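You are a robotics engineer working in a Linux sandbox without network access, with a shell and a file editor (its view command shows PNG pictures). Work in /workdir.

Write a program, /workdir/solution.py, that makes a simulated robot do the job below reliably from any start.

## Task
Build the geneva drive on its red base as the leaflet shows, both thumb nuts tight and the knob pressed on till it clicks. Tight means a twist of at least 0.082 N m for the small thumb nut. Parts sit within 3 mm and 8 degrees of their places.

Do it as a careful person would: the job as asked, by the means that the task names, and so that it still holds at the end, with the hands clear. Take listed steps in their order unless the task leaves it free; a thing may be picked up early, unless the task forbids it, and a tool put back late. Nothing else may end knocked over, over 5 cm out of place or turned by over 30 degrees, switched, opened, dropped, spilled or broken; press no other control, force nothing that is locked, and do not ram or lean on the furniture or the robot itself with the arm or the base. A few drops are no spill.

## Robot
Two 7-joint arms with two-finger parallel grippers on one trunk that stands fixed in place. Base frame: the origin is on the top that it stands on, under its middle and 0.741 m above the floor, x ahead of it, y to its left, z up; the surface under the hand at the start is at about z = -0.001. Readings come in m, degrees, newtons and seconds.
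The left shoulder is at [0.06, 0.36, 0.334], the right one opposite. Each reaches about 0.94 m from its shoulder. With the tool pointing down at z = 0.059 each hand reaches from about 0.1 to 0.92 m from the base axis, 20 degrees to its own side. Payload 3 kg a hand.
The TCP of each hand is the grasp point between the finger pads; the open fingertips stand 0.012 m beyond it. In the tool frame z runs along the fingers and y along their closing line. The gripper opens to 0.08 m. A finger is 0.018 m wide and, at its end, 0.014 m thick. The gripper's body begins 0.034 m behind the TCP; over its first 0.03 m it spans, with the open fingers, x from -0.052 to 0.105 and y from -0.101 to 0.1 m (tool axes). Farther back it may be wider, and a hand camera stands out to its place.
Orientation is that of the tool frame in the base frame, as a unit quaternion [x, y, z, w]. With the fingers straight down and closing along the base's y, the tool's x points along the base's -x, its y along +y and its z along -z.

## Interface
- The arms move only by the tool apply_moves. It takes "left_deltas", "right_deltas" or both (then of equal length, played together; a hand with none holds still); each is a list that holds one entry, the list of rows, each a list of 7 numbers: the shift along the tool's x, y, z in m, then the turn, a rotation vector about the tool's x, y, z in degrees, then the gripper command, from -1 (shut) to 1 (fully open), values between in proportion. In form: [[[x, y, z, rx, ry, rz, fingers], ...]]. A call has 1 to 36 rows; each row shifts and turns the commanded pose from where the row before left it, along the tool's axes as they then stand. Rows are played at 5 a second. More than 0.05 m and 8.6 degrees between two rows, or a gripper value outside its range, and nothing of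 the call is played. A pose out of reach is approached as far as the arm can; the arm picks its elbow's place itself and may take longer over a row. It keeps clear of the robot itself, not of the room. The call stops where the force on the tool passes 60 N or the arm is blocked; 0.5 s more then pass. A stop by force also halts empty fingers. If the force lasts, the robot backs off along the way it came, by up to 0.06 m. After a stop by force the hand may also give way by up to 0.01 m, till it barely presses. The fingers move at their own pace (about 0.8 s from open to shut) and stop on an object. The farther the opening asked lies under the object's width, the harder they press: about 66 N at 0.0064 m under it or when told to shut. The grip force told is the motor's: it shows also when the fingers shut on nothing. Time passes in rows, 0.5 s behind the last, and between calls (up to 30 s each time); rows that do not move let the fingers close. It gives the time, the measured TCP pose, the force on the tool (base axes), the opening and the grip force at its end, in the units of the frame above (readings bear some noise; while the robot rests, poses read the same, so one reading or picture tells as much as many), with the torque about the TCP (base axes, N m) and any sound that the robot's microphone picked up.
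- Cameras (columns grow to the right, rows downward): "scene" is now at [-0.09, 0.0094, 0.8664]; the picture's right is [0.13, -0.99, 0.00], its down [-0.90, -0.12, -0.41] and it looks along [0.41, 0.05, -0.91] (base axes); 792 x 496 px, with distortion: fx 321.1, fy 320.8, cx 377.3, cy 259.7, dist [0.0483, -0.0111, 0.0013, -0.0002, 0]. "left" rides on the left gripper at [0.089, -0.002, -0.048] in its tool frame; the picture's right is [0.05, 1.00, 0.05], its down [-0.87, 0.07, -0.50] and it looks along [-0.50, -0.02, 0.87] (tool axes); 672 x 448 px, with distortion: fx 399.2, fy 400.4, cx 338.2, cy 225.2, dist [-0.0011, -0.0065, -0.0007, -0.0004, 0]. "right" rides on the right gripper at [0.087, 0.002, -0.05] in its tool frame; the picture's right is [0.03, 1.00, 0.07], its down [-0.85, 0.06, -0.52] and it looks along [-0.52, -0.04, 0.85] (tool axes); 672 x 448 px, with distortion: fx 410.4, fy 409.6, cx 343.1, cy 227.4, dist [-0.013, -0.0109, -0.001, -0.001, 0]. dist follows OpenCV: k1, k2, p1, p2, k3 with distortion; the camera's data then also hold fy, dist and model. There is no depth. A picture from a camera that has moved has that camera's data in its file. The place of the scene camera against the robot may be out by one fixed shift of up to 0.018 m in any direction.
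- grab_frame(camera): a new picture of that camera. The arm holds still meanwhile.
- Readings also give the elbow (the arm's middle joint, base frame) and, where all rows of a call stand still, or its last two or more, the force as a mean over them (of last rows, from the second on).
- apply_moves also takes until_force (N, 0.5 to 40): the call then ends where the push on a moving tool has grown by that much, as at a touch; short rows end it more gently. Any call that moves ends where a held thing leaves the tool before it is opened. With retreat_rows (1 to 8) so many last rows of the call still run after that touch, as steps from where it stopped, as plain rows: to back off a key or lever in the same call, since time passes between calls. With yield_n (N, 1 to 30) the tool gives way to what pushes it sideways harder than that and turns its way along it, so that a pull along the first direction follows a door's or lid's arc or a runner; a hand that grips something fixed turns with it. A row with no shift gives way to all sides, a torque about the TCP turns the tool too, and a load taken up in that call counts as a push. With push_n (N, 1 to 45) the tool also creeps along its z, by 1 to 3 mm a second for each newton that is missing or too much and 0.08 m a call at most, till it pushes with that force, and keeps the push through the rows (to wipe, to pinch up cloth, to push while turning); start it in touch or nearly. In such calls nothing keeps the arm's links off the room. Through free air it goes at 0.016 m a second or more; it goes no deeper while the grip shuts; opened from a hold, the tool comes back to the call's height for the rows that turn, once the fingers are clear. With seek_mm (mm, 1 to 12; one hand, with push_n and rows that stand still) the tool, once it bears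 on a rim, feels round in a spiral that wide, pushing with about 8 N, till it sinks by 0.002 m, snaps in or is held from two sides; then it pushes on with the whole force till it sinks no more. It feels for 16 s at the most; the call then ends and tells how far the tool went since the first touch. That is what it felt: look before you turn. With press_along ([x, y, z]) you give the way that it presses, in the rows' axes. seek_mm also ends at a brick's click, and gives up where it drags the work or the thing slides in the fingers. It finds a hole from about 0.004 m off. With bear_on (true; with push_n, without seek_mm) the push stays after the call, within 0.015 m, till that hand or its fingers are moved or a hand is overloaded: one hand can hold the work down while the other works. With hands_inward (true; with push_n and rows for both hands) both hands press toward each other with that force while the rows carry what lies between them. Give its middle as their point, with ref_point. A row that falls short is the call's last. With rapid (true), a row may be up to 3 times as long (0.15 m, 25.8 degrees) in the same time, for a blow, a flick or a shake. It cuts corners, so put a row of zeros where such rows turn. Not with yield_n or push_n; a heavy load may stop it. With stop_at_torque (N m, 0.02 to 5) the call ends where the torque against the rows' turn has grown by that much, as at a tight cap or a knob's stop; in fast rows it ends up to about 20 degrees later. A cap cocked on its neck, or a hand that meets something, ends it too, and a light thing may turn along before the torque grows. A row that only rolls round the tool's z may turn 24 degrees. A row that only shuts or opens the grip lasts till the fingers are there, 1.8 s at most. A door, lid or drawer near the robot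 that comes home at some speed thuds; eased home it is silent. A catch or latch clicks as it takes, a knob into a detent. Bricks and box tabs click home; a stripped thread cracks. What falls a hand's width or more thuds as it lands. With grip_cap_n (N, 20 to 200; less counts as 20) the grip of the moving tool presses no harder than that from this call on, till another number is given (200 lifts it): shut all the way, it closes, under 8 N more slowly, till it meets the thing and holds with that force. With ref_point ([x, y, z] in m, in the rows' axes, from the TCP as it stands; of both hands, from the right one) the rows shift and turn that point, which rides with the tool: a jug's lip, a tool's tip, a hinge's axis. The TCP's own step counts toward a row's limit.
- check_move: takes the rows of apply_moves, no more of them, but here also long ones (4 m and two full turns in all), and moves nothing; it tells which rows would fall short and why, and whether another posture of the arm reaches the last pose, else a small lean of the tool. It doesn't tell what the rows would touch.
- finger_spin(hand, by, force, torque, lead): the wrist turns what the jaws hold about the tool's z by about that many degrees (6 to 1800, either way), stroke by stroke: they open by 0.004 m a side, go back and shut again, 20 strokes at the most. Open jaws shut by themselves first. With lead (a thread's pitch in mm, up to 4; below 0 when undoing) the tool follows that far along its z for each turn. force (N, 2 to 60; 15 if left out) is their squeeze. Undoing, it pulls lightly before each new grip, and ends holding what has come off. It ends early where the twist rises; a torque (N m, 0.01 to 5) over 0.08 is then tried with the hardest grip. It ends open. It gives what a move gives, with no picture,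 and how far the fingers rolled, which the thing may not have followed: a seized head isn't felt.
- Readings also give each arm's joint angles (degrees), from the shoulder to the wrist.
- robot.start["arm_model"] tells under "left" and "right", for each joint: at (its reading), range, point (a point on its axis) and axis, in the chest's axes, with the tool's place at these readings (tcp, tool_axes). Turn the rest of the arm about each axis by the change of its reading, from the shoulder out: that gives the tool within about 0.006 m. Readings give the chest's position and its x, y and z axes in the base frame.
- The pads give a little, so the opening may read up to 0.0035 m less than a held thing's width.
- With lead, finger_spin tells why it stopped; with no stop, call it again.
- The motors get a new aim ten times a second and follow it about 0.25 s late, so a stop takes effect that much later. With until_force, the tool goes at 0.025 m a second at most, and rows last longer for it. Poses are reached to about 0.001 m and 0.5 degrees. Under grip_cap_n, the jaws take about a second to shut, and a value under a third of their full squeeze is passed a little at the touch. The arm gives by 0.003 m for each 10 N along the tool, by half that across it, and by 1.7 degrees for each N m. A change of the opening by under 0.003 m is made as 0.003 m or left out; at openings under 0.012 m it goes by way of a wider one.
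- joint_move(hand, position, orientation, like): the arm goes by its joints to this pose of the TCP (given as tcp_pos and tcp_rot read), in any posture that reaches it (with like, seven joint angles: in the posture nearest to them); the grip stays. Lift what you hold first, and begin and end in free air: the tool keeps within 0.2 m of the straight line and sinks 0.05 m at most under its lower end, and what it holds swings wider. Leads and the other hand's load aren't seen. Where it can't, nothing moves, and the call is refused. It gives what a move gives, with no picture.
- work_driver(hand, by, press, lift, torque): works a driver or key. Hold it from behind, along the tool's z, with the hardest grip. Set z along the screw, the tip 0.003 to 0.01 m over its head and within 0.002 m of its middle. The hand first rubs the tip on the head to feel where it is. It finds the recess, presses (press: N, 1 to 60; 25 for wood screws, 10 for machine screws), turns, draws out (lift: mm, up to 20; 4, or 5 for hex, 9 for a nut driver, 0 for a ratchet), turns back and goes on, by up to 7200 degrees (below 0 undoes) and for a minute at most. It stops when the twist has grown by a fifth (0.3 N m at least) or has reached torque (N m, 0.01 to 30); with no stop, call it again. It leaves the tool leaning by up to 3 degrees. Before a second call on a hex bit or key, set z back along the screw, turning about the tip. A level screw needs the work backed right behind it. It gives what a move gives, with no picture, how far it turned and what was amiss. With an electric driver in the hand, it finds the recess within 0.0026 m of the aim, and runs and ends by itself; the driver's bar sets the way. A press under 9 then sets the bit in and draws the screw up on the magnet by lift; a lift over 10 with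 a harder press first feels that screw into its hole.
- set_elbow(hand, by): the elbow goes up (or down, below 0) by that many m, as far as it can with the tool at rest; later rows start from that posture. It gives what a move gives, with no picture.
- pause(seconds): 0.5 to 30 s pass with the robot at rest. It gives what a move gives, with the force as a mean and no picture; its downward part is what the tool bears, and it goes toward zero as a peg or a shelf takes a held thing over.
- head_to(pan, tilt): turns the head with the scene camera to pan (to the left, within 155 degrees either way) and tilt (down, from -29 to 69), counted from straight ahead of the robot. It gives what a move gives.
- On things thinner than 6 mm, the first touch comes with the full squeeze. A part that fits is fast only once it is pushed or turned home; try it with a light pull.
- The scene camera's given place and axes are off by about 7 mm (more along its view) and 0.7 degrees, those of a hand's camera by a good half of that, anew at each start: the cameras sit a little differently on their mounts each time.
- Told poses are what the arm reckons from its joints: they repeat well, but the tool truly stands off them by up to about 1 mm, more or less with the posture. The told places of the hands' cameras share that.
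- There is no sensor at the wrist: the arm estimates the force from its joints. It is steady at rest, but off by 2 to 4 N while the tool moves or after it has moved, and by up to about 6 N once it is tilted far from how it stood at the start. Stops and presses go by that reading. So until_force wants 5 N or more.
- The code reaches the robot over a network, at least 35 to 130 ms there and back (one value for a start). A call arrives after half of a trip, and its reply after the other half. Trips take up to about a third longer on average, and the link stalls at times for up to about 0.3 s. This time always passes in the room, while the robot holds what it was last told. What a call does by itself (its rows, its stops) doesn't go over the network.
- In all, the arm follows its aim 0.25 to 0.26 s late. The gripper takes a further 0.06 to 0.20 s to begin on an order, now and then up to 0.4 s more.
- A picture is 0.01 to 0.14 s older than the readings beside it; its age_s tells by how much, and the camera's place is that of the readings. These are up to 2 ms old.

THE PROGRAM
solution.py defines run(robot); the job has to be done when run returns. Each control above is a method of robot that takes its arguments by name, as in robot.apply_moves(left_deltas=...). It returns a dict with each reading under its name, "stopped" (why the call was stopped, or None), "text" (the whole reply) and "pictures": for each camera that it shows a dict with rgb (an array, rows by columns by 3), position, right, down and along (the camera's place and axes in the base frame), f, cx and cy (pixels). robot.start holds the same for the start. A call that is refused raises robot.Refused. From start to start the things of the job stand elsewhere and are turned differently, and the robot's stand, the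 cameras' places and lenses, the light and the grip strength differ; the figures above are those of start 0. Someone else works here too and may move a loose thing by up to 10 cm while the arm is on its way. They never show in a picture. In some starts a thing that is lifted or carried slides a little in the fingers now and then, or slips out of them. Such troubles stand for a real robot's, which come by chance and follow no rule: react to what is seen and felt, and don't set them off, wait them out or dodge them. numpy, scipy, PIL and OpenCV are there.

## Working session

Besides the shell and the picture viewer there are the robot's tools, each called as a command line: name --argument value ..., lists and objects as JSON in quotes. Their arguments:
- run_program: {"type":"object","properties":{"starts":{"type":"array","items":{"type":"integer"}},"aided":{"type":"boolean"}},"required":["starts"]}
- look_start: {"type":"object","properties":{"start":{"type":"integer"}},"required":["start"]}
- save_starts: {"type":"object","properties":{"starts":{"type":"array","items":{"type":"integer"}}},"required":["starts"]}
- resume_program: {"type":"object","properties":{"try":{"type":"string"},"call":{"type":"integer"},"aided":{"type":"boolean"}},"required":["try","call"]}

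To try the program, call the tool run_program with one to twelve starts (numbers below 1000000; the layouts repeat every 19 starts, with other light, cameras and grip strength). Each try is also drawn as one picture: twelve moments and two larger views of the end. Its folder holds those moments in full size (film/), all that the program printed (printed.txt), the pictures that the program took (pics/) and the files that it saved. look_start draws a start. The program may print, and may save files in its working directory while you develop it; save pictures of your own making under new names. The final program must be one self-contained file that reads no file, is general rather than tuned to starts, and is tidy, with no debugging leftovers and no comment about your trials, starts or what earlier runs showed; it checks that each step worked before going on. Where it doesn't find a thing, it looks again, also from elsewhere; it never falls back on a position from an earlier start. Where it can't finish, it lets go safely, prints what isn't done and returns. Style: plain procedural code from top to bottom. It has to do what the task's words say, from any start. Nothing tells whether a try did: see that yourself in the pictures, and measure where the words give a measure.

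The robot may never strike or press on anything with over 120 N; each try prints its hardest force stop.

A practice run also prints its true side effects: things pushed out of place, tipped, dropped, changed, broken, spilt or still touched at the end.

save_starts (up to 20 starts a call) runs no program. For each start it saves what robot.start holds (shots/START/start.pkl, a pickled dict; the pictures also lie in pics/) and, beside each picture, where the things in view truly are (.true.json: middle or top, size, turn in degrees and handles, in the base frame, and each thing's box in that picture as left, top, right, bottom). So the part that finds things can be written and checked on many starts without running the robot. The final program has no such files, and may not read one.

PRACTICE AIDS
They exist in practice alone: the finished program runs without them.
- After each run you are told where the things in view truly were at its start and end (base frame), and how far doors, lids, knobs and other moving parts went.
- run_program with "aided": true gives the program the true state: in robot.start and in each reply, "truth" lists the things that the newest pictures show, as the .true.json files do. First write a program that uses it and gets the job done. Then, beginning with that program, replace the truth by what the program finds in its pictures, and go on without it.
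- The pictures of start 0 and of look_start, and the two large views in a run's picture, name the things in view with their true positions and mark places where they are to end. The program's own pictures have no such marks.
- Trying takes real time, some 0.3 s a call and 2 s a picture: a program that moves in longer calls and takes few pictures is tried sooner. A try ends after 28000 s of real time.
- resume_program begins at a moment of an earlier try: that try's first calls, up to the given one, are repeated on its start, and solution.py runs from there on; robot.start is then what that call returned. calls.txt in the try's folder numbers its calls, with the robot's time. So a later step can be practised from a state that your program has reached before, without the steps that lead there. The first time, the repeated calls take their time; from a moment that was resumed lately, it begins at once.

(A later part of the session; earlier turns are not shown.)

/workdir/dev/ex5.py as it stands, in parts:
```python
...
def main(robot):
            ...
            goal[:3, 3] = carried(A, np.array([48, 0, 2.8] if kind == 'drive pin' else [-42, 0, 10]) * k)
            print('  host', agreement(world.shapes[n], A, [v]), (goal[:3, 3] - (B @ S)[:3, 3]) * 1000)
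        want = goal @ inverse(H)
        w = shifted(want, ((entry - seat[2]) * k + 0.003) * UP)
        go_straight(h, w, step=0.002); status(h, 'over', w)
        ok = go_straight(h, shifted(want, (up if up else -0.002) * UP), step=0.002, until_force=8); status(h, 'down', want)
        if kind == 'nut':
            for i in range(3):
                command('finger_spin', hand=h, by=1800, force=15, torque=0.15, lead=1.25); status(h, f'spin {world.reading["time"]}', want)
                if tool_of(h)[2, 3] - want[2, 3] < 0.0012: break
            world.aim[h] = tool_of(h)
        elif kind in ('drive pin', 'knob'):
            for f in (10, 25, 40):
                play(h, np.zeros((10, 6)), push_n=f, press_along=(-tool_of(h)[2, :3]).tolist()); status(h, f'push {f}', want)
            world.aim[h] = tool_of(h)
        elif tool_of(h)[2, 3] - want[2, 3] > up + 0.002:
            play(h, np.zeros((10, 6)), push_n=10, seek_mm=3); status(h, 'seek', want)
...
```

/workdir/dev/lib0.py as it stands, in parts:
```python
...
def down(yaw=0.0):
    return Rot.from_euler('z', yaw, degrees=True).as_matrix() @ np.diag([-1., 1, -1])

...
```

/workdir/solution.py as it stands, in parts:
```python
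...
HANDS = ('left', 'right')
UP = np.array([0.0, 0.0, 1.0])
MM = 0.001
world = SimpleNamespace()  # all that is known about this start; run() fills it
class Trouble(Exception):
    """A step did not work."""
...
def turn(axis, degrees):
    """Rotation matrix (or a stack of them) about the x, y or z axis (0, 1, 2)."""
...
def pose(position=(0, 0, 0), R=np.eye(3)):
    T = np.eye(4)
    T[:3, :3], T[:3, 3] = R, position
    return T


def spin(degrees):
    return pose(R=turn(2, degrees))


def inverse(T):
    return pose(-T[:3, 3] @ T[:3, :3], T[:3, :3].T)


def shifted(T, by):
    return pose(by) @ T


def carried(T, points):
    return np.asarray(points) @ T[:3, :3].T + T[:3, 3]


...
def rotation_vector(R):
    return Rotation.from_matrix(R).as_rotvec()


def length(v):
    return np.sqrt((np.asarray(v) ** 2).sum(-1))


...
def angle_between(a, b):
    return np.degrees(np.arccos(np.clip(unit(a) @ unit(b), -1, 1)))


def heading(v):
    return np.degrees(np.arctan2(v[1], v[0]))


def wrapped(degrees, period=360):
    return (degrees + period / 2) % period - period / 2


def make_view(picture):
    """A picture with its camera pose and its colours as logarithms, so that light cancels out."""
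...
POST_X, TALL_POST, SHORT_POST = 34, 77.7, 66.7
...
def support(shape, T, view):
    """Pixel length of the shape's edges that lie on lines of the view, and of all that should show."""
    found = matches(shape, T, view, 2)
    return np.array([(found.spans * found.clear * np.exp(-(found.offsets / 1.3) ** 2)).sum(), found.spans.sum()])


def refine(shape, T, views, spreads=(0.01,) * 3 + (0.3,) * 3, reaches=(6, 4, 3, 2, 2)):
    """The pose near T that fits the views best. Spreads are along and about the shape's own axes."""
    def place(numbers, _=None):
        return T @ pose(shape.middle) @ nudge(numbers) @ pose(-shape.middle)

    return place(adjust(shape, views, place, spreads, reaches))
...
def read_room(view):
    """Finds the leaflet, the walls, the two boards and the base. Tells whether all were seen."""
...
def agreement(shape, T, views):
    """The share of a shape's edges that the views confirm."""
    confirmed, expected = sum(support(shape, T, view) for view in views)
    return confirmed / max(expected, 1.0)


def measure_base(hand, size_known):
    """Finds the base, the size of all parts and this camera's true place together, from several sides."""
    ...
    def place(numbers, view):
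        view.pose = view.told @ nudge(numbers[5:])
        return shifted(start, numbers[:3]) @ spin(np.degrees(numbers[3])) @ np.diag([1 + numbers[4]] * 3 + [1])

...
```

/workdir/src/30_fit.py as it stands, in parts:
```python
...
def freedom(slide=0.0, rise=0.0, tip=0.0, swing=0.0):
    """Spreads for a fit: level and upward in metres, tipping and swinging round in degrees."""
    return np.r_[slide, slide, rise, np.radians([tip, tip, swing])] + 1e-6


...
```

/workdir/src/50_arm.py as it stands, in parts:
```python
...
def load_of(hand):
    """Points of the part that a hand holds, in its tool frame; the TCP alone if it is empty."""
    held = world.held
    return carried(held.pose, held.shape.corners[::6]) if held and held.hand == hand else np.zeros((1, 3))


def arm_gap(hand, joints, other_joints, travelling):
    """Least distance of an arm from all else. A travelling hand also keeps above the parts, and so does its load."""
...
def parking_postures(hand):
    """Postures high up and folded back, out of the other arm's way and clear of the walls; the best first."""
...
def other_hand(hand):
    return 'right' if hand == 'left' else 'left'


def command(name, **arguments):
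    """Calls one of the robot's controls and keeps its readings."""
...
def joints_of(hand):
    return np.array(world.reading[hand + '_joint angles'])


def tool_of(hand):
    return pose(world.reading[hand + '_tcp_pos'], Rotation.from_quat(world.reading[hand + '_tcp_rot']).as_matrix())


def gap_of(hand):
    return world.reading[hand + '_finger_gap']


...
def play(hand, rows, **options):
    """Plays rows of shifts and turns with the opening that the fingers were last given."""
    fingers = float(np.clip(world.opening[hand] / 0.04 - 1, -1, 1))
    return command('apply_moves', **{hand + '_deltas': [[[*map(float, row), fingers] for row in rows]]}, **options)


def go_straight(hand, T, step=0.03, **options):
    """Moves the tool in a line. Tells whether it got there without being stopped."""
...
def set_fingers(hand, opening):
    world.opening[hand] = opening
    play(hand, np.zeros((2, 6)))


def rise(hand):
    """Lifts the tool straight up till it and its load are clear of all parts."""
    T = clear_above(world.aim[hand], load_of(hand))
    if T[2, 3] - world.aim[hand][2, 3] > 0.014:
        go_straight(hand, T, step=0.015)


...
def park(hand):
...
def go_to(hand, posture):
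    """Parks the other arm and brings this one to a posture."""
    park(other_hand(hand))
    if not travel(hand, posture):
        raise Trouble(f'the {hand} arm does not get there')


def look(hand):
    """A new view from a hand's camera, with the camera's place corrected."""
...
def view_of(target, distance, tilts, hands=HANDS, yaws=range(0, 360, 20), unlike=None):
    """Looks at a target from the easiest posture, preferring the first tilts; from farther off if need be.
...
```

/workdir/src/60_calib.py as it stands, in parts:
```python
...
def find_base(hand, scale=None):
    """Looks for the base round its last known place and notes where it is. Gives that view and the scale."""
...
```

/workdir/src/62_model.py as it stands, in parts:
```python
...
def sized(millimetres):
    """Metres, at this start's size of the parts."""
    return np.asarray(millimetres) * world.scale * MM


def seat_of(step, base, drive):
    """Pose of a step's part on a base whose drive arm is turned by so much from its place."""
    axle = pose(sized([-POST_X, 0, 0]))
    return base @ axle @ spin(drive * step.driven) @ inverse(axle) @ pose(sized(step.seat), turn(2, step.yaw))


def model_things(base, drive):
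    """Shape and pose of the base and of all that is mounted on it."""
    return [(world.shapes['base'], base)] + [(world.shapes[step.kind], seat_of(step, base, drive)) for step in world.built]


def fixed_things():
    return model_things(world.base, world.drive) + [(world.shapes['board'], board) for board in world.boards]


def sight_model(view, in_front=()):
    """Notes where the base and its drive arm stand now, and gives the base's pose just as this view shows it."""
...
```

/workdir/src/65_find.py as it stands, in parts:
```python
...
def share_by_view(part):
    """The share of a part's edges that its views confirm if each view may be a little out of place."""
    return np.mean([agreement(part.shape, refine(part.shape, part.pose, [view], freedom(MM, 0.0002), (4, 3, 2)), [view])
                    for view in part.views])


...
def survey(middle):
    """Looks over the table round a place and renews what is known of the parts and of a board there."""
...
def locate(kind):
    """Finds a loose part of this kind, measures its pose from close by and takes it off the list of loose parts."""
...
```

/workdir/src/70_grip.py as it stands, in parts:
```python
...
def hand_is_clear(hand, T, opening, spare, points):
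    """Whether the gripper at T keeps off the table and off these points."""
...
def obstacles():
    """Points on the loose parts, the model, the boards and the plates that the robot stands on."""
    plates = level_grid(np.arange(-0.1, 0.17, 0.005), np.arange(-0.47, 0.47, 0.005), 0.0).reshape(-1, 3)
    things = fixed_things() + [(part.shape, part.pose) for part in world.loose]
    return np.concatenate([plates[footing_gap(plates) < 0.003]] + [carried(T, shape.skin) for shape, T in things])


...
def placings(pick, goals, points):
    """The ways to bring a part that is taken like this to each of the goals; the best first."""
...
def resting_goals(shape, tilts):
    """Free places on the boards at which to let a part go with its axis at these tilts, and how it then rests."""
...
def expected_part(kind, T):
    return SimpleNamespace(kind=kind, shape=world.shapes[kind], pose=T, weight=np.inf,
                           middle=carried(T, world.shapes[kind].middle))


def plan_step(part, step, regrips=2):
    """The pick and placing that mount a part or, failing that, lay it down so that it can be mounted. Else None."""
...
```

```bash
cd /workdir && cat > src/80_build.py <<'E'
# ---------------------------------------------------------------- taking, carrying and letting go

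NUT_TORQUE, NUT_PITCH = 0.2, 1.25  # N m, mm


def take(part, pick):
    """Grips a part, after a last look at it from the hand that takes it, and lifts it."""
    hand, back = pick.hand, pose(-APPROACH * UP)
    world.last_seen = part.middle
    go_to(hand, pick.posture)
    set_fingers(hand, pick.opening)
    if not go_straight(hand, pick.tool @ back, until_force=12):
        raise Trouble(f'the hand met something on its way to the {part.kind}')
    view = look(hand)
    view.others = fixed_things()
    T = refine(part.shape, part.pose, [view], freedom(0.0015, 0.0003, 0.3, 2), (8, 6, 4, 3, 2))
    if agreement(part.shape, T, [view]) < 0.2:
        raise Trouble(f'the {part.kind} is no longer where it was')
    tool = T @ inverse(part.pose) @ pick.tool
    go_straight(hand, tool @ back)
    go_straight(hand, tool, step=0.004, until_force=10)
    off = carried(inverse(tool_of(hand)), tool[:3, 3])
    if length(off) > 0.003:
        raise Trouble(f'the fingers do not get round the {part.kind}')
    set_fingers(hand, 0)
    if abs(gap_of(hand) - pick.width) > 0.003:
        set_fingers(hand, pick.opening)
        raise Trouble(f'the fingers did not catch the {part.kind}')
    pick.pose = shifted(pick.pose, off * [1, 0, 1])
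    world.held, world.last_seen = pick, None
    rise(hand)


def sight_held(view):
    """Measures how the part sits in the fingers; it may have slid or swung in them."""
    held = world.held
    pads = view.tool @ pose(0.006 * UP)
    T = view.tool @ held.pose
    still = refine(held.shape, T, [view], (0.0007, 0.0005, 0.0004, 0.005, 0.01, 0.04), frame=pads)
    starts = [shifted(pads @ pose(R=turn(1, swing)) @ inverse(pads) @ T, -sag * UP)
              for swing in (0, -10, 10) for sag in (0, 0.004)]
    fits = [refine(held.shape, start, [view], (0.003, 0.0005, 0.003, 0.01, 0.1, 0.06), (14, 10, 7, 5, 3, 2, 2), pads)
            for start in starts]
    slid = max(fits, key=lambda fit: agreement(held.shape, fit, [view]))
    shares = [agreement(held.shape, fit, [view]) for fit in (still, slid)]
    held.pose = inverse(view.tool) @ (slid if shares[1] > 1.2 * shares[0] + 0.04 else still)
    return max(shares) > 0.2


def tool_for(T):
    """The tool pose that brings the held part to T."""
    return T @ inverse(world.held.pose)


def height_over(T):
    return tool_of(world.held.hand)[2, 3] - tool_for(T)[2, 3]


def let_go():
    held, world.held = world.held, None
    set_fingers(held.hand, max(held.width + 0.007, 0.0125))
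    rise(held.hand)


def set_down(placing):
    """Lays the held part down at a free place."""
    held, goal = world.held, placing.goal
    go_to(held.hand, placing.posture)
    sight_held(look(held.hand))
    go_straight(held.hand, shifted(tool_for(goal.pose), 0.015 * UP), until_force=12)
    go_straight(held.hand, shifted(tool_for(goal.pose), -0.0015 * UP), step=0.002, until_force=7)
    let_go()
    world.loose.append(expected_part(held.kind, goal.rest))


def put_aside():
    """Lays down what is held: at a free place or else back where it was."""
    held = world.held
    found = placings(held, resting_goals(held.shape, (0, 15, -15)), obstacles())
    if not found and not LOOKS[held.kind][3]:
        found = placings(held, resting_goals(held.shape, (90, -90)), obstacles())
    before = held.tool @ held.pose
    set_down(found[0] if found else SimpleNamespace(posture=held.posture, goal=SimpleNamespace(pose=before, rest=before)))


# ---------------------------------------------------------------- mounting a part

def line_up(step, goal):
    """Holds the part just over what it goes on and gives its seat as the same picture shows it."""
    held = world.held
    seat = seat_of(step, world.base, world.drive) @ spin(goal.yaw)
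    if not go_straight(held.hand, shifted(tool_for(seat), (goal.depth + 0.012) * UP), until_force=12):
        raise Trouble(f'the {held.kind} met something on its way to its place')
    view = look(held.hand)
    if not sight_held(view):
        raise Trouble(f'the {held.kind} is not seen in the fingers')
    base = sight_model(view, [(held.shape, view.tool @ held.pose)])
    seat = seat_of(step, base, world.drive) @ spin(goal.yaw)
    if step.kind in HOSTS:
        host = seat_of(HOSTS[step.kind], base, world.drive)
        seen = refine(world.shapes[HOSTS[step.kind].kind], host, [view], freedom(0.0005, 0.0002, swing=1))
        seat[:3, 3] = carried(seen @ inverse(host), seat[:3, 3])
    go_straight(held.hand, shifted(tool_for(seat), (goal.depth + 0.004) * UP), step=0.002, until_force=12)
    return seat


def press(force, **options):
    """Pushes the held part straight down."""
    hand = world.held.hand
    play(hand, np.zeros((10, 6)), push_n=force, press_along=(-tool_of(hand)[2, :3]).tolist(), **options)
    world.aim[hand] = tool_of(hand)


def lift_by(height):
    hand = world.held.hand
    go_straight(hand, shifted(world.aim[hand], height * UP), step=0.004)


def lower(goal, seat):
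    """Lowers the held part onto its seat. It feels for the hole on a rim and tries small turns on a dowel or cam."""
    held, points = world.held, obstacles()
    short = next((short for short in np.arange(0, goal.slide, MM) if hand_is_clear(
        held.hand, shifted(tool_for(seat), short * UP), held.width + 0.007, 0, points)), goal.slide)
    for twist in (0, 0, 1, -1, 2, -2, 3, -3):
        turned_seat = seat @ spin(twist)
        if twist:
            lift_by(0.003)
            go_straight(held.hand, shifted(tool_for(turned_seat), height_over(seat) * UP))
        go_straight(held.hand, shifted(tool_for(turned_seat), (short or -0.002) * UP),
                    step=0.001 if held.kind in HOSTS else 0.002, until_force=7)
        if height_over(seat) > max(goal.depth - 0.005, short + 0.0015):
            press(8, seek_mm=2 if held.kind in HOSTS else 4)
            if height_over(seat) > goal.depth - 0.005:
                return False
            seat = shifted(seat, (tool_of(held.hand) - tool_for(turned_seat))[:3, 3] * [1, 1, 0])
        if height_over(seat) < short + 0.002:
            return True
    return False


def click_home():
    """Presses the knob harder and harder till it clicks."""
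    for force in (12, 18, 25, 33, 44):
        if not world.heard:
            press(force)
    if not world.heard:
        raise Trouble('the knob did not click')


def straighten(step):
    """Turns the drive, by the held part, to where the leaflet shows it."""
    hand, axle = world.held.hand, world.base @ pose(sized([-POST_X, 0, 0]))
    part = inverse(axle) @ world.aim[hand] @ world.held.pose
    off = wrapped(heading(part[:, 3 if step.kind in HOSTS else 0]) - 90, 180)
    if abs(off) > 1:
        go_straight(hand, axle @ spin(-off) @ inverse(axle) @ world.aim[hand], step=0.001, until_force=15)
    world.drive = 0.0 if abs(off) > 1 else off


def screw_on(goal, seat):
    """Sets the held nut on its post and spins it down till it is tight."""
    held = world.held
    if angle_between(held.pose[:3, 2], -UP) > 4 or length(held.pose[:2, 3]) > 0.002:
        raise Trouble('the nut sits askew in the fingers')
    go_straight(held.hand, tool_for(seat), step=0.001, until_force=6)
    if height_over(seat) > goal.depth + 0.002:
        raise Trouble('the nut does not find its post')
    world.held = None
    for _ in range(4):
        reply = command('finger_spin', hand=held.hand, by=1800, force=15, torque=NUT_TORQUE, lead=NUT_PITCH)
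        world.aim[held.hand], world.opening[held.hand] = tool_of(held.hand), gap_of(held.hand)
        if reply['stopped'] or tool_of(held.hand)[2, 3] < (seat @ inverse(held.pose))[2, 3] - 0.002:
            break
    rise(held.hand)
    if 'torque asked for' not in reply['text']:
        world.last_seen = seat[:3, 3]
        raise Trouble('the nut did not come tight')


def shows_seated(step, view):
    seat = seat_of(step, sight_model(view), world.drive)
    shape = world.shapes[step.kind]
    T = refine(shape, seat, [view], freedom(0.0004, 0.002, 1, 3), (8, 6, 4, 3, 2))
    return agreement(shape, T, [view]) > 0.2 and length((T - seat)[:3, 3]) < 0.002


def confirm(step, hand):
    """Checks in pictures that a step's part is on its seat, and counts it as built."""
    world.built.append(step)
    middle = carried(seat_of(step, world.base, world.drive), world.shapes[step.kind].middle)
    view = look(hand)
    for _ in range(3):
        if view and shows_seated(step, view):
            return
        view = view_of(middle, 0.19, (-10, 5, 20), unlike=view)
    world.built.pop()
    world.last_seen = middle
    raise Trouble(f'the {step.kind} is not seen on its seat')


def mount(step, placing):
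    """Brings the held part onto its seat and lets it go."""
    hand, goal = world.held.hand, placing.goal
    go_to(hand, placing.posture)
    world.heard = False
    if step.kind == 'nut':
        screw_on(goal, line_up(step, goal))
    else:
        for _ in range(3):
            seat = line_up(step, goal)
            if lower(goal, seat):
                break
            lift_by(goal.depth + 0.008 - height_over(seat))
        else:
            raise Trouble(f'the {step.kind} does not go onto its seat')
        if step.kind == 'knob':
            click_home()
        if step.driven:
            straighten(step)
        let_go()
    confirm(step, hand)
E
cat > src/85_run.py <<'E'
# ---------------------------------------------------------------- the job

def begin(robot):
    """Sets up what is known before anything has moved."""
    vars(world).clear()
    world.robot, world.reading, world.random = robot, robot.start, np.random.default_rng(0)
    world.table, world.drive, world.built, world.loose = 0.0, 0.0, [], []
    world.held, world.last_seen, world.base_lost, world.heard = None, None, False, False
    world.base = pose()
    world.aim = {hand: tool_of(hand) for hand in HANDS}
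    world.opening = {hand: gap_of(hand) for hand in HANDS}
    world.mount = {hand: inverse(tool_of(hand)) @ make_view(robot.start['pictures'][hand]).told for hand in HANDS}
    world.mount_error = {hand: np.eye(4) for hand in HANDS}
    world.failed_postures = {hand: [] for hand in HANDS}
    read_room(make_view(robot.start['pictures']['scene']))
    world.parked = {hand: parking_postures(hand)[0] for hand in HANDS}


def get_bearings():
    """Takes the arms out of the scene camera's view, finds the room and the base, and looks over both boards."""
    for pan in (None, 0, 15, -15):
        try:
            for hand in HANDS:
                park(hand)
            if pan is not None:
                command('head_to', pan=pan, tilt=64)
            if not read_room(make_view(world.robot.grab_frame(camera='scene')['pictures']['scene'])):
                raise Trouble('the scene camera does not show the base, both boards and the leaflet')
            rough = world.base[:3, 3]
            measure_base()
            break
        except Trouble as trouble:
            print(trouble)
    else:
        raise Trouble('the work is not found')
    correction = world.base[:3, 3] - rough
    world.leaflet = shifted(world.leaflet, correction) @ pose([-0.008, 0, 0])
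    world.boards = [shifted(board, correction) for board in world.boards]
    for board in sorted(world.boards, key=lambda board: board[1, 3]):
        survey(board[:3, 3])


def recover():
    """Gets the hands clear and empty, and finds the base again if it has moved."""
    for hand in HANDS:
        rise(hand)
    if world.held:
        put_aside()
    if world.base_lost:
        find_base(world.random.choice(HANDS), world.scale)
        world.base_lost = False


def do_step(step):
    """Mounts one part. If it cannot be mounted as it lies, it is first laid down in a better way."""
    for _ in range(10):
        try:
            recover()
            part = locate(step.kind)
            plan = plan_step(part, step)
            if plan is None:
                world.loose.append(part)
                raise Trouble(f'no hand can take the {step.kind} as it lies')
            pick, placing = plan
            take(part, pick)
            if placing.goal.rest is None:
                mount(step, placing)
                print(f'The {step.kind} is in place.')
                return
            set_down(placing)
        except Trouble as trouble:
            print(trouble)
    raise Trouble(f'the {step.kind} could not be mounted')


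def run(robot):
    begin(robot)
    try:
        get_bearings()
        for step in STEPS:
            do_step(step)
        print('The geneva drive is built.')
    except Trouble as trouble:
        print(f'Stopped: {trouble}. Not mounted:', ', '.join(step.kind for step in STEPS[len(world.built):]))
    for _ in range(3):
        try:
            world.base_lost = False
            recover()
            for hand in HANDS:
                park(hand)
            return
        except Trouble as trouble:
            print(trouble)
E
python3 - <<'E'
def sub(path, old, new):
    s=open(path).read(); assert s.count(old)==1,(path,old,s.count(old)); open(path,'w').write(s.replace(old,new))
sub('src/50_arm.py','''    held = world.held
    if held and gap_of(held.hand) < held.width - 0.005:''','''    world.heard |= any(sound in str(world.reading.get('heard')) for sound in ('snap', 'click'))
    held = world.held
    if held and gap_of(held.hand) < 0.4 * held.width:''')
E
cat > dev/rec.py <<'E'


# ---- development only
import pickle, time, traceback, sys, builtins
np.set_printoptions(precision=2, suppress=True, linewidth=200)
LOG = []
TRUE = {'crank': 'blue crank', 'nut': 'small thumb nut', 'knob': 'crank knob', 'base': 'model base'}
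DBG = open('debug.txt', 'w')
NCALL = [0]
def dbg(*a):
    builtins.print(f"[{NCALL[0]} t{world.reading['time']:.0f} v{len(LOG)-1}]", *a, file=DBG, flush=True)
def print(*a):
    dbg('PRINT', *a)
    if not str(a[0]).endswith('is in place.'): builtins.print(*a)
def state():
    d = {k: v for k, v in vars(world).items() if k not in ('robot', 'reading', 'shapes', 'loose', 'held', 'built', 'random')}
    d['loose'] = [(p.kind, p.pose, p.weight) for p in world.loose]
    d['held'] = world.held and {k: v for k, v in vars(world.held).items() if k != 'shape'}
    d['built'] = len(world.built)
    d['reading'] = {k: v for k, v in world.reading.items() if k not in ('pictures', 'truth')}
    return pickle.loads(pickle.dumps(d))
def wrap(name):
    def deco(after):
        inner = globals()[name]
        globals()[name] = lambda *a, **k: after(inner, *a, **k)
    return deco
def mm(D): return f'{D[:3, 3] * 1000} {np.degrees(rotation_vector(D[:3, :3]))}'
@wrap('look')
def _(f, hand):
    v = f(hand); NCALL[0] += 1
    stack = [fr.name for fr in traceback.extract_stack() if fr.name not in ('_', '<lambda>', '<listcomp>')]
    LOG.append(dict(tag='/'.join(stack[-3:]), call=NCALL[0], hand=hand, told=v.told, K=v.K, dist=v.dist, rgb=v.rgb.astype(np.uint8), gap=v.gap, tool=v.tool, world=state()))
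    return v
@wrap('command')
def _(f, name, **kw):
    NCALL[0] += 1
    try:
        r = f(name, **kw)
    except Trouble as t:
        if name == 'joint_move' and not isinstance(t, Slipped): dbg('REFUSED', kw['hand'], joints_of(kw['hand']).tolist(), np.round(kw['like'], 1).tolist(), joints_of(other_hand(kw['hand'])).tolist(), arm_gap(kw['hand'], np.array([kw['like']]), joints_of(other_hand(kw['hand'])), False) * 1000)
        else: dbg('EXC', name, t, world.reading['stopped'], world.reading.get('heard'))
        raise
    h = kw.get('hand') or ('left' if 'left_deltas' in kw else 'right')
    if r['stopped'] or r.get('heard') or name == 'finger_spin' or 'push_n' in kw:
        dbg('   ', name, {k: v for k, v in kw.items() if k in ('push_n', 'seek_mm', 'until_force')}, tool_of(h)[:3, 3] * 1000, 'F', r[h + '_contact_force'], str(r['stopped'])[:90], r.get('heard') or '', r.get('fingers rolled') or '')
    return r
@wrap('measure_base')
def _(f):
    f(); dbg('base', world.base[:3, 3] * 1000, round(heading(world.base[:, 0]), 1), 'scale', round(world.scale, 4), world.grey)
@wrap('survey')
def _(f, m):
    f(m); dbg('survey', m, [(p.kind, (p.middle * 1000).round().tolist(), round(min(p.weight, 9999))) for p in world.loose if length(p.middle - m) < 0.3])
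@wrap('close_look')
def _(f, p):
    s = f(p)
    dbg('close', p.kind, s and (s.kind, s.middle * 1000, 'lean', round(angle_between(s.pose[:3, 2], UP)), 'share', round(float(s.share), 2), round(float(share_by_view(s)), 2), len(s.views)))
    return s
@wrap('take')
def _(f, part, pick):
    G = inverse(pick.pose)
    dbg('take', part.kind, pick.hand, 'tilt', round(np.degrees(np.arctan2(G[2, 0], -G[2, 2]))), 'w', round(pick.width * 1000, 1), 'cost', round(pick.cost, 1), pick.posture.round())
    f(part, pick); dbg('   taken gap', gap_of(pick.hand) * 1000)
@wrap('agreement')
def _(f, *a):
    r = f(*a)
    name = sys._getframe(2).f_code.co_name
    if name in ('take', 'shows_seated'):
        l = sys._getframe(2).f_locals
        dbg('   ', name, 'share', round(r, 2), (l['T'] - (l['part'].pose if name == 'take' else l['seat']))[:3, 3] * 1000)
    if name == 'sight_held': SH.append(round(float(r), 2))
    return r
SH = []
@wrap('sight_held')
def _(f, v):
    H = world.held.pose; r = f(v); P = pose(0.006 * UP)
    dbg('    held', SH[-2:], mm(inverse(P) @ world.held.pose @ inverse(H) @ P), 'gap', round(v.gap * 1000, 1)); return r
@wrap('sight_model')
def _(f, v, *a):
    B = world.base; r = f(v, *a)
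    c, e = sum(support(s, T, v) for s, T in model_things(r, world.drive))
    dbg('    model', round(c / e, 2), round(c), mm(inverse(B) @ r), 'drive', round(world.drive, 1)); return r
@wrap('lower')
def _(f, goal, seat):
    dbg('    lower to', tool_for(seat)[:3, 3] * 1000)
    r = f(goal, seat); dbg('    lowered', r, (tool_of(world.held.hand) - tool_for(seat))[:3, 3] * 1000); return r
@wrap('screw_on')
def _(f, goal, seat):
    dbg('    screw to', tool_for(seat)[:3, 3] * 1000); f(goal, seat)
@wrap('set_down')
def _(f, p):
    dbg('set_down', p.goal.pose[:3, 3], round(angle_between(p.goal.pose[:3, 2], UP))); f(p)
@wrap('run')
def _(f, robot):
    try:
        f(robot)
    except Exception:
        traceback.print_exc(file=sys.stdout); traceback.print_exc(file=DBG)
    dbg('END cpu', time.process_time())
    pickle.dump(LOG, open('log.pkl', 'wb'))
E
cat > dev/mk.sh <<'E'
#!/bin/bash
# mk.sh [dev]: joins the sources into solution.py
cd /workdir
python3 - "$@" <<'P'
import glob,sys
s='\n\n'.join(open(f).read() for f in sorted(glob.glob('src/*.py')))
for f in sys.argv[1:]: s+=open(f'dev/{f}.py').read()
open('solution.py','w').write(s)
P
python3 -m py_compile solution.py && rm -rf __pycache__ && wc -l solution.py
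E
chmod +x dev/mk.sh; dev/mk.sh rec; df -h /workdir | tail -1; python3 -m pyflakes solution.py 2>&1 | head
```

```text
1901 solution.py
/dev/vda        252G  2.6G   79G   4% /
python3.13: No module named pyflakes
```

run_program --starts '[72,59,66]'

```text
start 72: the program ran to its end; ended at 866 s after 393 calls; force stops 0; side effects: none; picture: runs/014_start72/film.png
truly, at the start (base frame, m): model base middle [0.356, 0.058, 0.033], turned 34.0 degrees; short collar middle [0.3, 0.32, 0.011], turned 127.0 degrees; tall collar middle [0.468, 0.392, 0.017], turned -51.0 degrees; drive arm middle [0.424, 0.377, 0.026], turned -78.0 degrees; drive pin middle [0.312, 0.245, 0.011], turned -124.0 degrees; lock cam middle [0.492, 0.323, 0.016], turned 90.0 degrees; star wheel middle [0.319, -0.151, 0.015], turned 167.0 degrees; blue crank middle [0.419, -0.181, 0.015], turned -63.0 degrees; small thumb nut middle [0.392, -0.357, 0.014], turned -51.0 degrees; small thumb nut middle [0.2, -0.285, 0.014], turned -136.0 degrees; crank knob middle [0.411, -0.234, 0.015], turned 135.0 degrees; geneva drive leaflet middle [0.644, 0.099, 0.125], turned -100.0 degrees; cam board middle [0.389, 0.31, -0.001], turned -88.0 degrees; star board middle [0.312, -0.249, -0.001], turned -97.0 degrees
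truly, at the end (base frame, m): model base middle [0.355, 0.058, 0.033], turned 33.0 degrees; short collar middle [0.325, 0.039, 0.013], turned 95.0 degrees; tall collar middle [0.384, 0.077, 0.019], turned -95.0 degrees; drive arm middle [0.318, 0.05, 0.04], turned 122.0 degrees; drive pin middle [0.299, 0.081, 0.034], turned -124.0 degrees; lock cam middle [0.328, 0.034, 0.041], turned 122.0 degrees; star wheel middle [0.384, 0.077, 0.041], turned -146.0 degrees; blue crank middle [0.337, 0.021, 0.062], turned 123.0 degrees; small thumb nut middle [0.326, 0.039, 0.072], turned -123.0 degrees; small thumb nut middle [0.384, 0.077, 0.061], turned 149.0 degrees; crank knob middle [0.349, 0.002, 0.077], turned 6.0 degrees
the star wheel is no longer where it was
the nut sits askew in the fingers
The geneva drive is built.

start 59: the program ran to its end; ended at 1706 s after 1151 calls; force stops 4, the hardest at 681 N; side effects: none; picture: runs/014_start59/film.png
truly, at the start (base frame, m): model base middle [0.351, 0.02, 0.03], turned -71.0 degrees; short collar middle [0.335, 0.258, 0.009], turned -49.0 degrees; tall collar middle [0.464, 0.377, 0.014], turned 96.0 degrees; drive arm middle [0.434, 0.225, 0.023], turned -62.0 degrees; drive pin middle [0.354, 0.205, 0.003], turned -174.0 degrees; lock cam middle [0.549, 0.356, 0.014], turned -102.0 degrees; star wheel middle [0.2, -0.244, 0.013], turned -109.0 degrees; blue crank middle [0.351, -0.225, 0.013], turned 92.0 degrees; small thumb nut middle [0.292, -0.266, 0.011], turned 152.0 degrees; small thumb nut middle [0.232, -0.142, 0.011], turned 29.0 degrees; crank knob middle [0.368, -0.328, 0.012], turned 0.0 degrees; geneva drive leaflet middle [0.562, -0.094, 0.123], turned -103.0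 degrees; cam board middle [0.415, 0.306, -0.003], turned -111.0 degrees; star board middle [0.28, -0.248, -0.003], turned -107.0 degrees
truly, at the end (base frame, m): model base middle [0.351, 0.02, 0.03], turned -71.0 degrees; short collar middle [0.339, 0.053, 0.011], turned -53.0 degrees; tall collar middle [0.363, -0.012, 0.016], turned 52.0 degrees; drive arm middle [0.353, 0.058, 0.037], turned 19.0 degrees; drive pin middle [0.386, 0.069, 0.03], turned 165.0 degrees; lock cam middle [0.549, 0.356, 0.014], turned -102.0 degrees; star wheel middle [0.2, -0.244, 0.013], turned -109.0 degrees; blue crank middle [0.351, -0.225, 0.013], turned 92.0 degrees; small thumb nut middle [0.292, -0.266, 0.011], turned 152.0 degrees; small thumb nut middle [0.232, -0.142, 0.011], turned 29.0 degrees; crank knob middle [0.368, -0.328, 0.012], turned 0.0 degrees
the drive pin is not seen on its seat
no hand can take the drive pin as it lies
no hand can take the drive pin as it lies
no hand can take the drive pin as it lies
no hand can take the drive pin as it lies
the right arm was stopped: stopped (right hand): the force on the tool passed its limit at 311 N (the readings are from after the stop); the commanded pose is now the measured one
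the drive pin is not found
the left arm was stopped: stopped (left hand): the force on the tool passed its limit at 133 N (the readings are from after the stop); the commanded pose is now the measured one
the right arm was stopped: stopped (right hand): the force on the tool passed its limit at 681 N (the readings are from after the stop); the commanded pose is now the measured one
the drive pin is not found
no hand can take the drive pin as it lies
the left arm was stopped: stopped (left hand): the force on the tool passed its limit at 60 N (the readings are from after the stop); the commanded pose is now the measured one
no hand can take the drive pin as it lies
no hand can take the drive pin as it lies
Stopped: the drive pin could not be mounted. Not mounted: drive pin, lock cam, star wheel, crank, nut, nut, knob

start 66: the program ran to its end; ended at 381 s after 239 calls; force stops 0; side effects: none; picture: runs/014_start66/film.png
truly, at the start (base frame, m): model base middle [0.288, -0.009, 0.04], turned -180.0 degrees; short collar middle [0.388, 0.308, 0.017], turned 62.0 degrees; tall collar middle [0.227, 0.301, 0.023], turned 145.0 degrees; drive arm middle [0.317, 0.16, 0.032], turned 112.0 degrees; drive pin middle [0.262, 0.138, 0.024], turned 121.0 degrees; lock cam middle [0.393, 0.232, 0.023], turned -94.0 degrees; star wheel middle [0.288, -0.285, 0.022], turned 80.0 degrees; blue crank middle [0.357, -0.356, 0.022], turned 82.0 degrees; small thumb nut middle [0.466, -0.209, 0.02], turned 173.0 degrees; small thumb nut middle [0.385, -0.223, 0.02], turned 171.0 degrees; crank knob middle [0.499, -0.248, 0.007], turned 23.0 degrees; geneva drive leaflet middle [0.605, 0.04, 0.131], turned -82.0 degrees; star board middle [0.378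, -0.318, 0.005], turned -79.0 degrees
truly, at the end (base frame, m): model base middle [0.288, -0.009, 0.04], turned -180.0 degrees; tall collar middle [0.252, -0.009, 0.025], turned 164.0 degrees; drive arm middle [0.325, -0.024, 0.047], turned -90.0 degrees; drive pin middle [0.325, -0.061, 0.04], turned 107.0 degrees; lock cam middle [0.393, 0.232, 0.023], turned -94.0 degrees; star wheel middle [0.288, -0.285, 0.022], turned 80.0 degrees; blue crank middle [0.357, -0.356, 0.022], turned 82.0 degrees; small thumb nut middle [0.466, -0.209, 0.02], turned 173.0 degrees; small thumb nut middle [0.385, -0.223, 0.02], turned 171.0 degrees; crank knob middle [0.499, -0.248, 0.007], turned 23.0 degrees
the drive pin is not seen on its seat
no hand can take the drive pin as it lies
no hand can take the drive pin as it lies
no hand can take the drive pin as it lies
no hand can take the drive pin as it lies
no hand can take the drive pin as it lies
no hand can take the drive pin as it lies
no hand can take the drive pin as it lies
no hand can take the drive pin as it lies
no hand can take the drive pin as it lies
Stopped: the drive pin could not be mounted. Not mounted: drive pin, lock cam, star wheel, crank, nut, nut, knob
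```

```bash
cd /workdir && cut -c1-250 runs/014_start72/debug.txt | head -130
```

```text
[29 t44 v9] base [356.07  57.91  -7.36] 33.6 scale 1.0294 {'left': array([0.03, 0.02], dtype=float32), 'right': array([0.06, 0.09], dtype=float32)}
[37 t52 v13] survey [ 0.32 -0.25 -0.01] [('crank', [419.0, -181.0, 15.0], 681), ('star wheel', [319.0, -151.0, 16.0], 2162), ('nut', [199.0, -284.0, 13.0], 282), ('nut', [393.0, -357.0, 13.0], 306), ('knob', [411.0, -234.0, 14.0], 160)]
[46 t68 v17] survey [ 0.39  0.31 -0.01] [('lock cam', [493.0, 324.0, 16.0], 1171), ('tall collar', [468.0, 393.0, 16.0], 439), ('short collar', [300.0, 320.0, 11.0], 467), ('drive arm', [424.0, 377.0, 26.0], 763), ('drive pin', [314.0, 245.0, 11.0], 
[51 t77 v19] close short collar ('short collar', array([300.13, 320.13,  10.96]), 'lean', 0, 'share', 0.69, 0.74, 2)
[51 t77 v19] take short collar right tilt 0 w 24.5 cost 0.8 [  54.   51.   21.   82.  -22.   50. -163.]
[55 t82 v20]     take share 0.71 [0.1  0.22 0.22]
[59 t88 v20]    taken gap 23.400000000000002
[64 t94 v21]     held [0.59, 0.72] [-0.71  0.12 -0.36] [ 0.01  0.07 -0.13] gap 23.4
[64 t94 v21]     model 0.75 1378 [ 0.28 -0.07 -0.14] [ 0.01 -0.09  0.05] drive 0.0
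[65 t96 v21]     lower to [328.    39.31  22.2 ]
[66 t98 v21]     apply_moves {'until_force': 7} [328.2  39.4  78.2] F [0.4, 0.1, 0.6] stopped in row 10 (right hand): the force on the tool changed by as much as was asked; the  
[67 t100 v21]     apply_moves {'until_force': 7} [328.2  39.3  78.1] F [0.0, -0.3, 0.3] stopped in row 3 (right hand): the force on the tool changed by as much as was asked; the   
[70 t106 v21]     lowered True [-0.3  -0.21 18.9 ]
[73 t109 v22]     model 0.76 1441 [-0.1  -0.01  0.02] [ 0.02 -0.09 -0.01] drive 0.0
[73 t109 v22]     shows_seated share 0.6 [ 0.06 -0.2  -0.23]
[73 t109 v22] PRINT The short collar is in place.
[83 t124 v24] close tall collar ('tall collar', array([467.79, 392.26,  16.91]), 'lean', 0, 'share', 0.65, 0.72, 2)
[83 t124 v24] take tall collar left tilt 0 w 22.4 cost 0.7 [ -3.  10.  -1. 154.   1.  16. -79.]
[87 t128 v25]     take share 0.72 [-0.4  -0.1   0.22]
[91 t134 v25]    taken gap 21.4
[94 t138 v26]     held [0.7, 0.6] [-0.5   0.46 -0.28] [ 0.01  0.08 -0.15] gap 21.4
[94 t138 v26]     model 0.7 1607 [-0.61 -0.1   0.06] [-0.05  0.06 -0.11] drive 0.0
[95 t140 v26]     lower to [385.19  78.29  31.3 ]
[96 t147 v26]     apply_moves {'until_force': 7} [385.6  77.8  31.9] F [-0.7, 1.7, 1.1] stopped in row 31 (left hand): the force on the tool changed by as much as was asked; the   
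[96 t147 v26]     lowered True [ 0.41 -0.49  0.6 ]
[99 t150 v27]     model 0.7 1680 [0.25 0.06 0.02] [ 0.    0.04 -0.01] drive 0.0
[99 t150 v27]     shows_seated share 0.59 [ 0.1  -0.22 -0.39]
[99 t150 v27] PRINT The tall collar is in place.
[103 t155 v29] close drive arm ('drive arm', array([423.9 , 376.92,  25.65]), 'lean', 0, 'share', 0.6, 0.59, 2)
[103 t155 v29] take drive arm left tilt 0 w 26.8 cost 0.7 [ -5.   5.  -0. 162.   0.  13. -83.]
[107 t160 v30]     take share 0.59 [-0.04 -0.19  0.13]
[111 t166 v30]    taken gap 25.6
[116 t173 v31]     held [0.75, 0.75] [-0.43  0.45 -0.28] [ 0.15 -0.17  0.26] gap 25.6
[116 t173 v31]     model 0.74 2351 [-0.71  0.36 -0.05] [ 0.08 -0.08  0.07] drive 0.0
[117 t176 v31]     lower to [326.04  39.    32.63]
[118 t181 v31]     lowered True [-0.14 -0.2   9.87]
[121 t184 v32]     model 0.75 2731 [ 0.2  -0.02  0.08] [ 0.07 -0.09 -0.05] drive 0.4
[121 t184 v32]     shows_seated share 0.73 [-0.14  0.13 -0.28]
[121 t184 v32] PRINT The drive arm is in place.
[130 t202 v34] close drive pin ('drive pin', array([312.57, 244.76,  10.51]), 'lean', 0, 'share', 0.59, 0.55, 2)
[130 t202 v34] take drive pin right tilt 0 w 10.3 cost 0.7 [ 67.  38.   0. 103.  -0.  40. -73.]
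[134 t206 v35]     take share 0.78 [-0.2   0.2   0.02]
[138 t213 v35]    taken gap 9.0
[141 t218 v36]     held [0.27, 0.72] [-1.23  0.14  1.05] [-0.02  6.36  0.07] gap 9.0
[141 t218 v36]     model 0.65 2340 [ 0.76  0.14 -0.33] [ 0.08 -0.06 -0.01] drive 0.4
[142 t219 v36]     lower to [300.88  78.52  47.1 ]
[143 t223 v36]     apply_moves {'until_force': 7} [301.9  79.   48. ] F [0.1, 0.5, -1.5] stopped in row 14 (right hand): the force on the tool changed by as much as was asked; the  
[143 t223 v36]     lowered True [1.02 0.48 0.9 ]
[146 t226 v37]     model 0.56 1521 [ 0.13 -0.5  -0.29] [ 0.04 -0.07  0.05] drive -1.6
[146 t226 v37]     shows_seated share 0.62 [ 0.05 -0.04 -1.23]
[146 t226 v37] PRINT The drive pin is in place.
[157 t243 v39] close lock cam ('lock cam', array([492.19, 323.61,  16.53]), 'lean', 0, 'share', 0.67, 0.75, 2)
[157 t243 v39] take lock cam left tilt 0 w 26.8 cost 0.7 [  6.  12.  -2. 150.   1.  18. -75.]
[161 t247 v40]     take share 0.73 [-0.13 -0.47 -0.34]
[165 t253 v40]    taken gap 25.9
[170 t261 v41]     held [0.71, 0.71] [-0.19  0.49 -0.32] [-0.03  0.09  0.4 ] gap 25.9
[170 t261 v41]     model 0.62 2168 [-0.18  0.35  0.01] [-0.05 -0.03 -0.04] drive -0.9
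[171 t263 v41]     lower to [325.64  39.22  54.5 ]
[172 t269 v41]     apply_moves {'until_force': 7} [326.1  38.8  54.8] F [1.1, 2.1, -1.9] stopped in row 25 (left hand): the force on the tool changed by as much as was asked; the   
[172 t269 v41]     lowered True [ 0.46 -0.42  0.3 ]
[175 t272 v42]     model 0.7 2888 [-0.05 -0.43  0.11] [0.05 0.01 0.02] drive -0.9
[175 t272 v42]     shows_seated share 0.73 [ 0.09 -0.12 -0.05]
[175 t272 v42] PRINT The lock cam is in place.
[181 t278 v44] close star wheel ('star wheel', array([ 318.48, -151.14,   15.33]), 'lean', 0, 'share', 0.79, 0.81, 2)
[181 t278 v44] take star wheel left tilt 0 w 24.5 cost 0.6 [ 63.  27.   0. 122.  -0.  31.  35.]
[185 t283 v45]     take share 0.07 [ 0.01 -1.04  0.04]
[185 t283 v45] PRINT the star wheel is no longer where it was
[194 t291 v49] survey [ 0.32 -0.15  0.02] [('nut', [199.0, -284.0, 13.0], 282), ('nut', [393.0, -357.0, 13.0], 306), ('crank', [419.0, -181.0, 15.0], 437), ('star wheel', [334.0, -205.0, 16.0], 1952), ('knob', [410.0, -234.0, 15.0], 123)]
[198 t299 v51] close star wheel ('star wheel', array([ 333.36, -204.9 ,   15.49]), 'lean', 0, 'share', 0.79, 0.82, 2)
[198 t299 v51] take star wheel left tilt 0 w 24.5 cost 0.6 [ 63.  35.   1. 109.  -1.  36.  39.]
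[202 t303 v52]     take share 0.81 [-0.41 -0.16  0.22]
[206 t309 v52]    taken gap 23.7
[209 t314 v53]     held [0.78, 0.78] [0.11 0.46 0.21] [ 0.   -0.    0.09] gap 23.7
[209 t314 v53]     model 0.53 2028 [-0.58  0.31  0.17] [ 0.13 -0.18  0.  ] drive -1.0
[210 t316 v53]     lower to [384.37  76.12  53.7 ]
[211 t318 v53]     apply_moves {'until_force': 7} [384.5  75.6  74.6] F [0.5, 2.1, 3.2] stopped in row 9 (left hand): the force on the tool changed by as much as was asked; the c  
[212 t320 v53]     apply_moves {'until_force': 7} [384.3  76.1  73.7] F [-0.5, 1.8, -0.5] stopped in row 3 (left hand): the force on the tool changed by as much as was asked; the c  
[215 t322 v53]     apply_moves {'until_force': 7} [384.1  75.8  74. ] F [-1.1, 0.9, 2.1] stopped in row 4 (left hand): the force on the tool changed by as much as was asked; the c  
[218 t325 v53]     apply_moves {'until_force': 7} [384.1  76.   73.3] F [0.2, 2.0, 0.1] stopped in row 4 (left hand): the force on the tool changed by as much as was asked; the c  
[221 t328 v53]     apply_moves {'until_force': 7} [384.   76.   74.2] F [-1.2, 1.8, -0.7] stopped in row 4 (left hand): the force on the tool changed by as much as was asked; the c  
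[224 t332 v53]     apply_moves {'until_force': 7} [383.9  76.3  68.1] F [0.3, 2.0, 1.0] stopped in row 6 (left hand): the force on the tool changed by as much as was asked; the c  
[227 t336 v53]     apply_moves {'until_force': 7} [384.3  76.3  61.5] F [1.5, 3.6, 0.2] stopped in row 7 (left hand): the force on the tool changed by as much as was asked; the c  
[230 t339 v53]     apply_moves {'until_force': 7} [384.5  76.6  61.4] F [-0.2, 1.8, 0.8] stopped in row 5 (left hand): the force on the tool changed by as much as was asked; the c  
[230 t339 v53]     lowered False [0.13 0.48 7.7 ]
[233 t342 v54]     held [0.77, 0.76] [-0.06  0.03 -0.1 ] [-0.    2.   -0.91] gap 23.4
[233 t342 v54]     model 0.52 1974 [ 0.07  0.21 -0.07] [-0.01  0.06 -0.02] drive -1.3
[234 t344 v54]     lower to [384.22  76.44  53.21]
[235 t346 v54]     apply_moves {'until_force': 7} [383.9  76.   73.5] F [-0.3, 3.3, 0.2] stopped in row 10 (left hand): the force on the tool changed by as much as was asked; the   
[236 t350 v54]     apply_moves {'until_force': 7} [384.   76.1  53.6] F [-1.5, 2.6, 1.6] stopped in row 12 (left hand): the force on the tool changed by as much as was asked; the   
[236 t350 v54]     lowered True [-0.22 -0.34  0.39]
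[239 t352 v55]     model 0.67 3398 [ 0.09 -0.22  0.03] [ 0.02 -0.16  0.03] drive -1.2
[239 t352 v55]     shows_seated share 0.76 [-0.18 -0.26  0.51]
[239 t352 v55] PRINT The star wheel is in place.
[245 t360 v57] close crank ('crank', array([ 418.37, -180.84,   15.12]), 'lean', 0, 'share', 0.76, 0.77, 2)
[245 t360 v57] take crank left tilt -15 w 24.7 cost 8.2 [ 57.  36.   0. 113.   5.  16. -11.]
[249 t366 v58]     take share 0.82 [-0.19  0.37  0.38]
[253 t372 v58]    taken gap 22.700000000000003
[258 t380 v59]     held [0.69, 0.69] [-0.29  0.43 -0.01] [ 0.08 -0.3   0.91] gap 22.7
[258 t380 v59]     model 0.67 3409 [-0.18  0.18  0.21] [ 0.17 -0.09 -0.03] drive -1.2
[259 t382 v59]     lower to [329.13  34.44  69.8 ]
[260 t386 v59]     apply_moves {'until_force': 7} [329.1  33.9  70. ] F [-2.7, 1.3, 2.5] stopped in row 14 (left hand): the force on the tool changed by as much as was asked; the   
[260 t386 v59]     lowered True [-0.03 -0.54  0.2 ]
[264 t390 v60]     model 0.63 3540 [ 0.04 -0.21  0.07] [ 0.16 -0.07  0.01] drive -0.7
[264 t390 v60]     shows_seated share 0.78 [-0.13 -0.01  0.76]
[264 t390 v60] PRINT The crank is in place.
[269 t395 v62] close nut ('nut', array([ 391.83, -357.4 ,   13.49]), 'lean', 0, 'share', 0.6, 0.58, 2)
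[269 t395 v62] take nut right tilt 0 w 26.1 cost 0.9 [ -6.   2.   6. 168.  -1.  11. -57.]
[278 t411 v63]     take share 0.53 [ 1.15  0.1  -0.01]
[282 t417 v63]    taken gap 25.3
[285 t421 v64]     held [0.4, 0.6] [-2.86  0.11  2.06] [-0.03  4.6   0.24] gap 25.3
[285 t421 v64]     model 0.67 4505 [ 0.91  0.01 -0.36] [ 0.12 -0.05  0.12] drive -0.7
[286 t424 v64]     screw to [329.45  35.39  82.27]
[286 t424 v64] PRINT the nut sits askew in the fingers
[287 t425 v64] set_down [ 0.34 -0.19  0.  ] 0
[291 t429 v65]     held [0.5, 0.52] [-0.06  0.02  0.04] [ 0.   -0.01  0.  ] gap 25.3
[300 t443 v67] close nut ('nut', array([ 338.53, -193.8 ,   13.53]), 'lean', 0, 'share', 0.56, 0.56, 2)
[300 t443 v67] take nut left tilt 0 w 26.1 cost 1.0 [ 63.  34.   0. 111.  -0.  35. -75.]
[307 t457 v68]     take share 0.47 [-0.28 -0.35 -0.09]
[311 t463 v68]    taken gap 25.6
[314 t467 v69]     held [0.35, 0.43] [-0.2   0.47 -0.07] [-0.01 -0.04  0.08] gap 25.6
[314 t467 v69]     model 0.67 4345 [-0.5   0.03  0.2 ] [-0.04 -0.08 -0.1 ] drive -1.1
[315 t469 v69]     screw to [326.02  38.66  80.69]
[316 t471 v69]     apply_moves {'until_force': 6} [325.9  38.8  88. ] F [0.3, 1.2, 0.7] stopped in row 7 (left hand): the force on the tool changed by as much as was asked; the c  
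[317 t537 v69]     finger_spin {} [325.5  38.5  84. ] F [1.0, 2.1, -1.1] None  1110.0
[318 t611 v69]     finger_spin {} [326.7  38.5  82. ] F [-0.1, 2.7, 0.1] the twist at the wrist rose to the torque asked for  847.0
[320 t612 v70]     model 0.64 4001 [-1.05  0.45  0.37] [ 0.18 -0.07 -0.21] drive -0.0
[320 t612 v70]     shows_seated share 0.55 [-0.02  0.15  0.37]
[320 t612 v70] PRINT The nut is in place.
[324 t619 v72] close nut ('nut', array([ 199.1 , -284.98,   13.51]), 'lean', 0, 'share', 0.51, 0.51, 2)
[324 t619 v72] take nut left tilt -15 w 26.1 cost 2.1 [ 59.  37.  17. 111.   4.  24. -57.]
```

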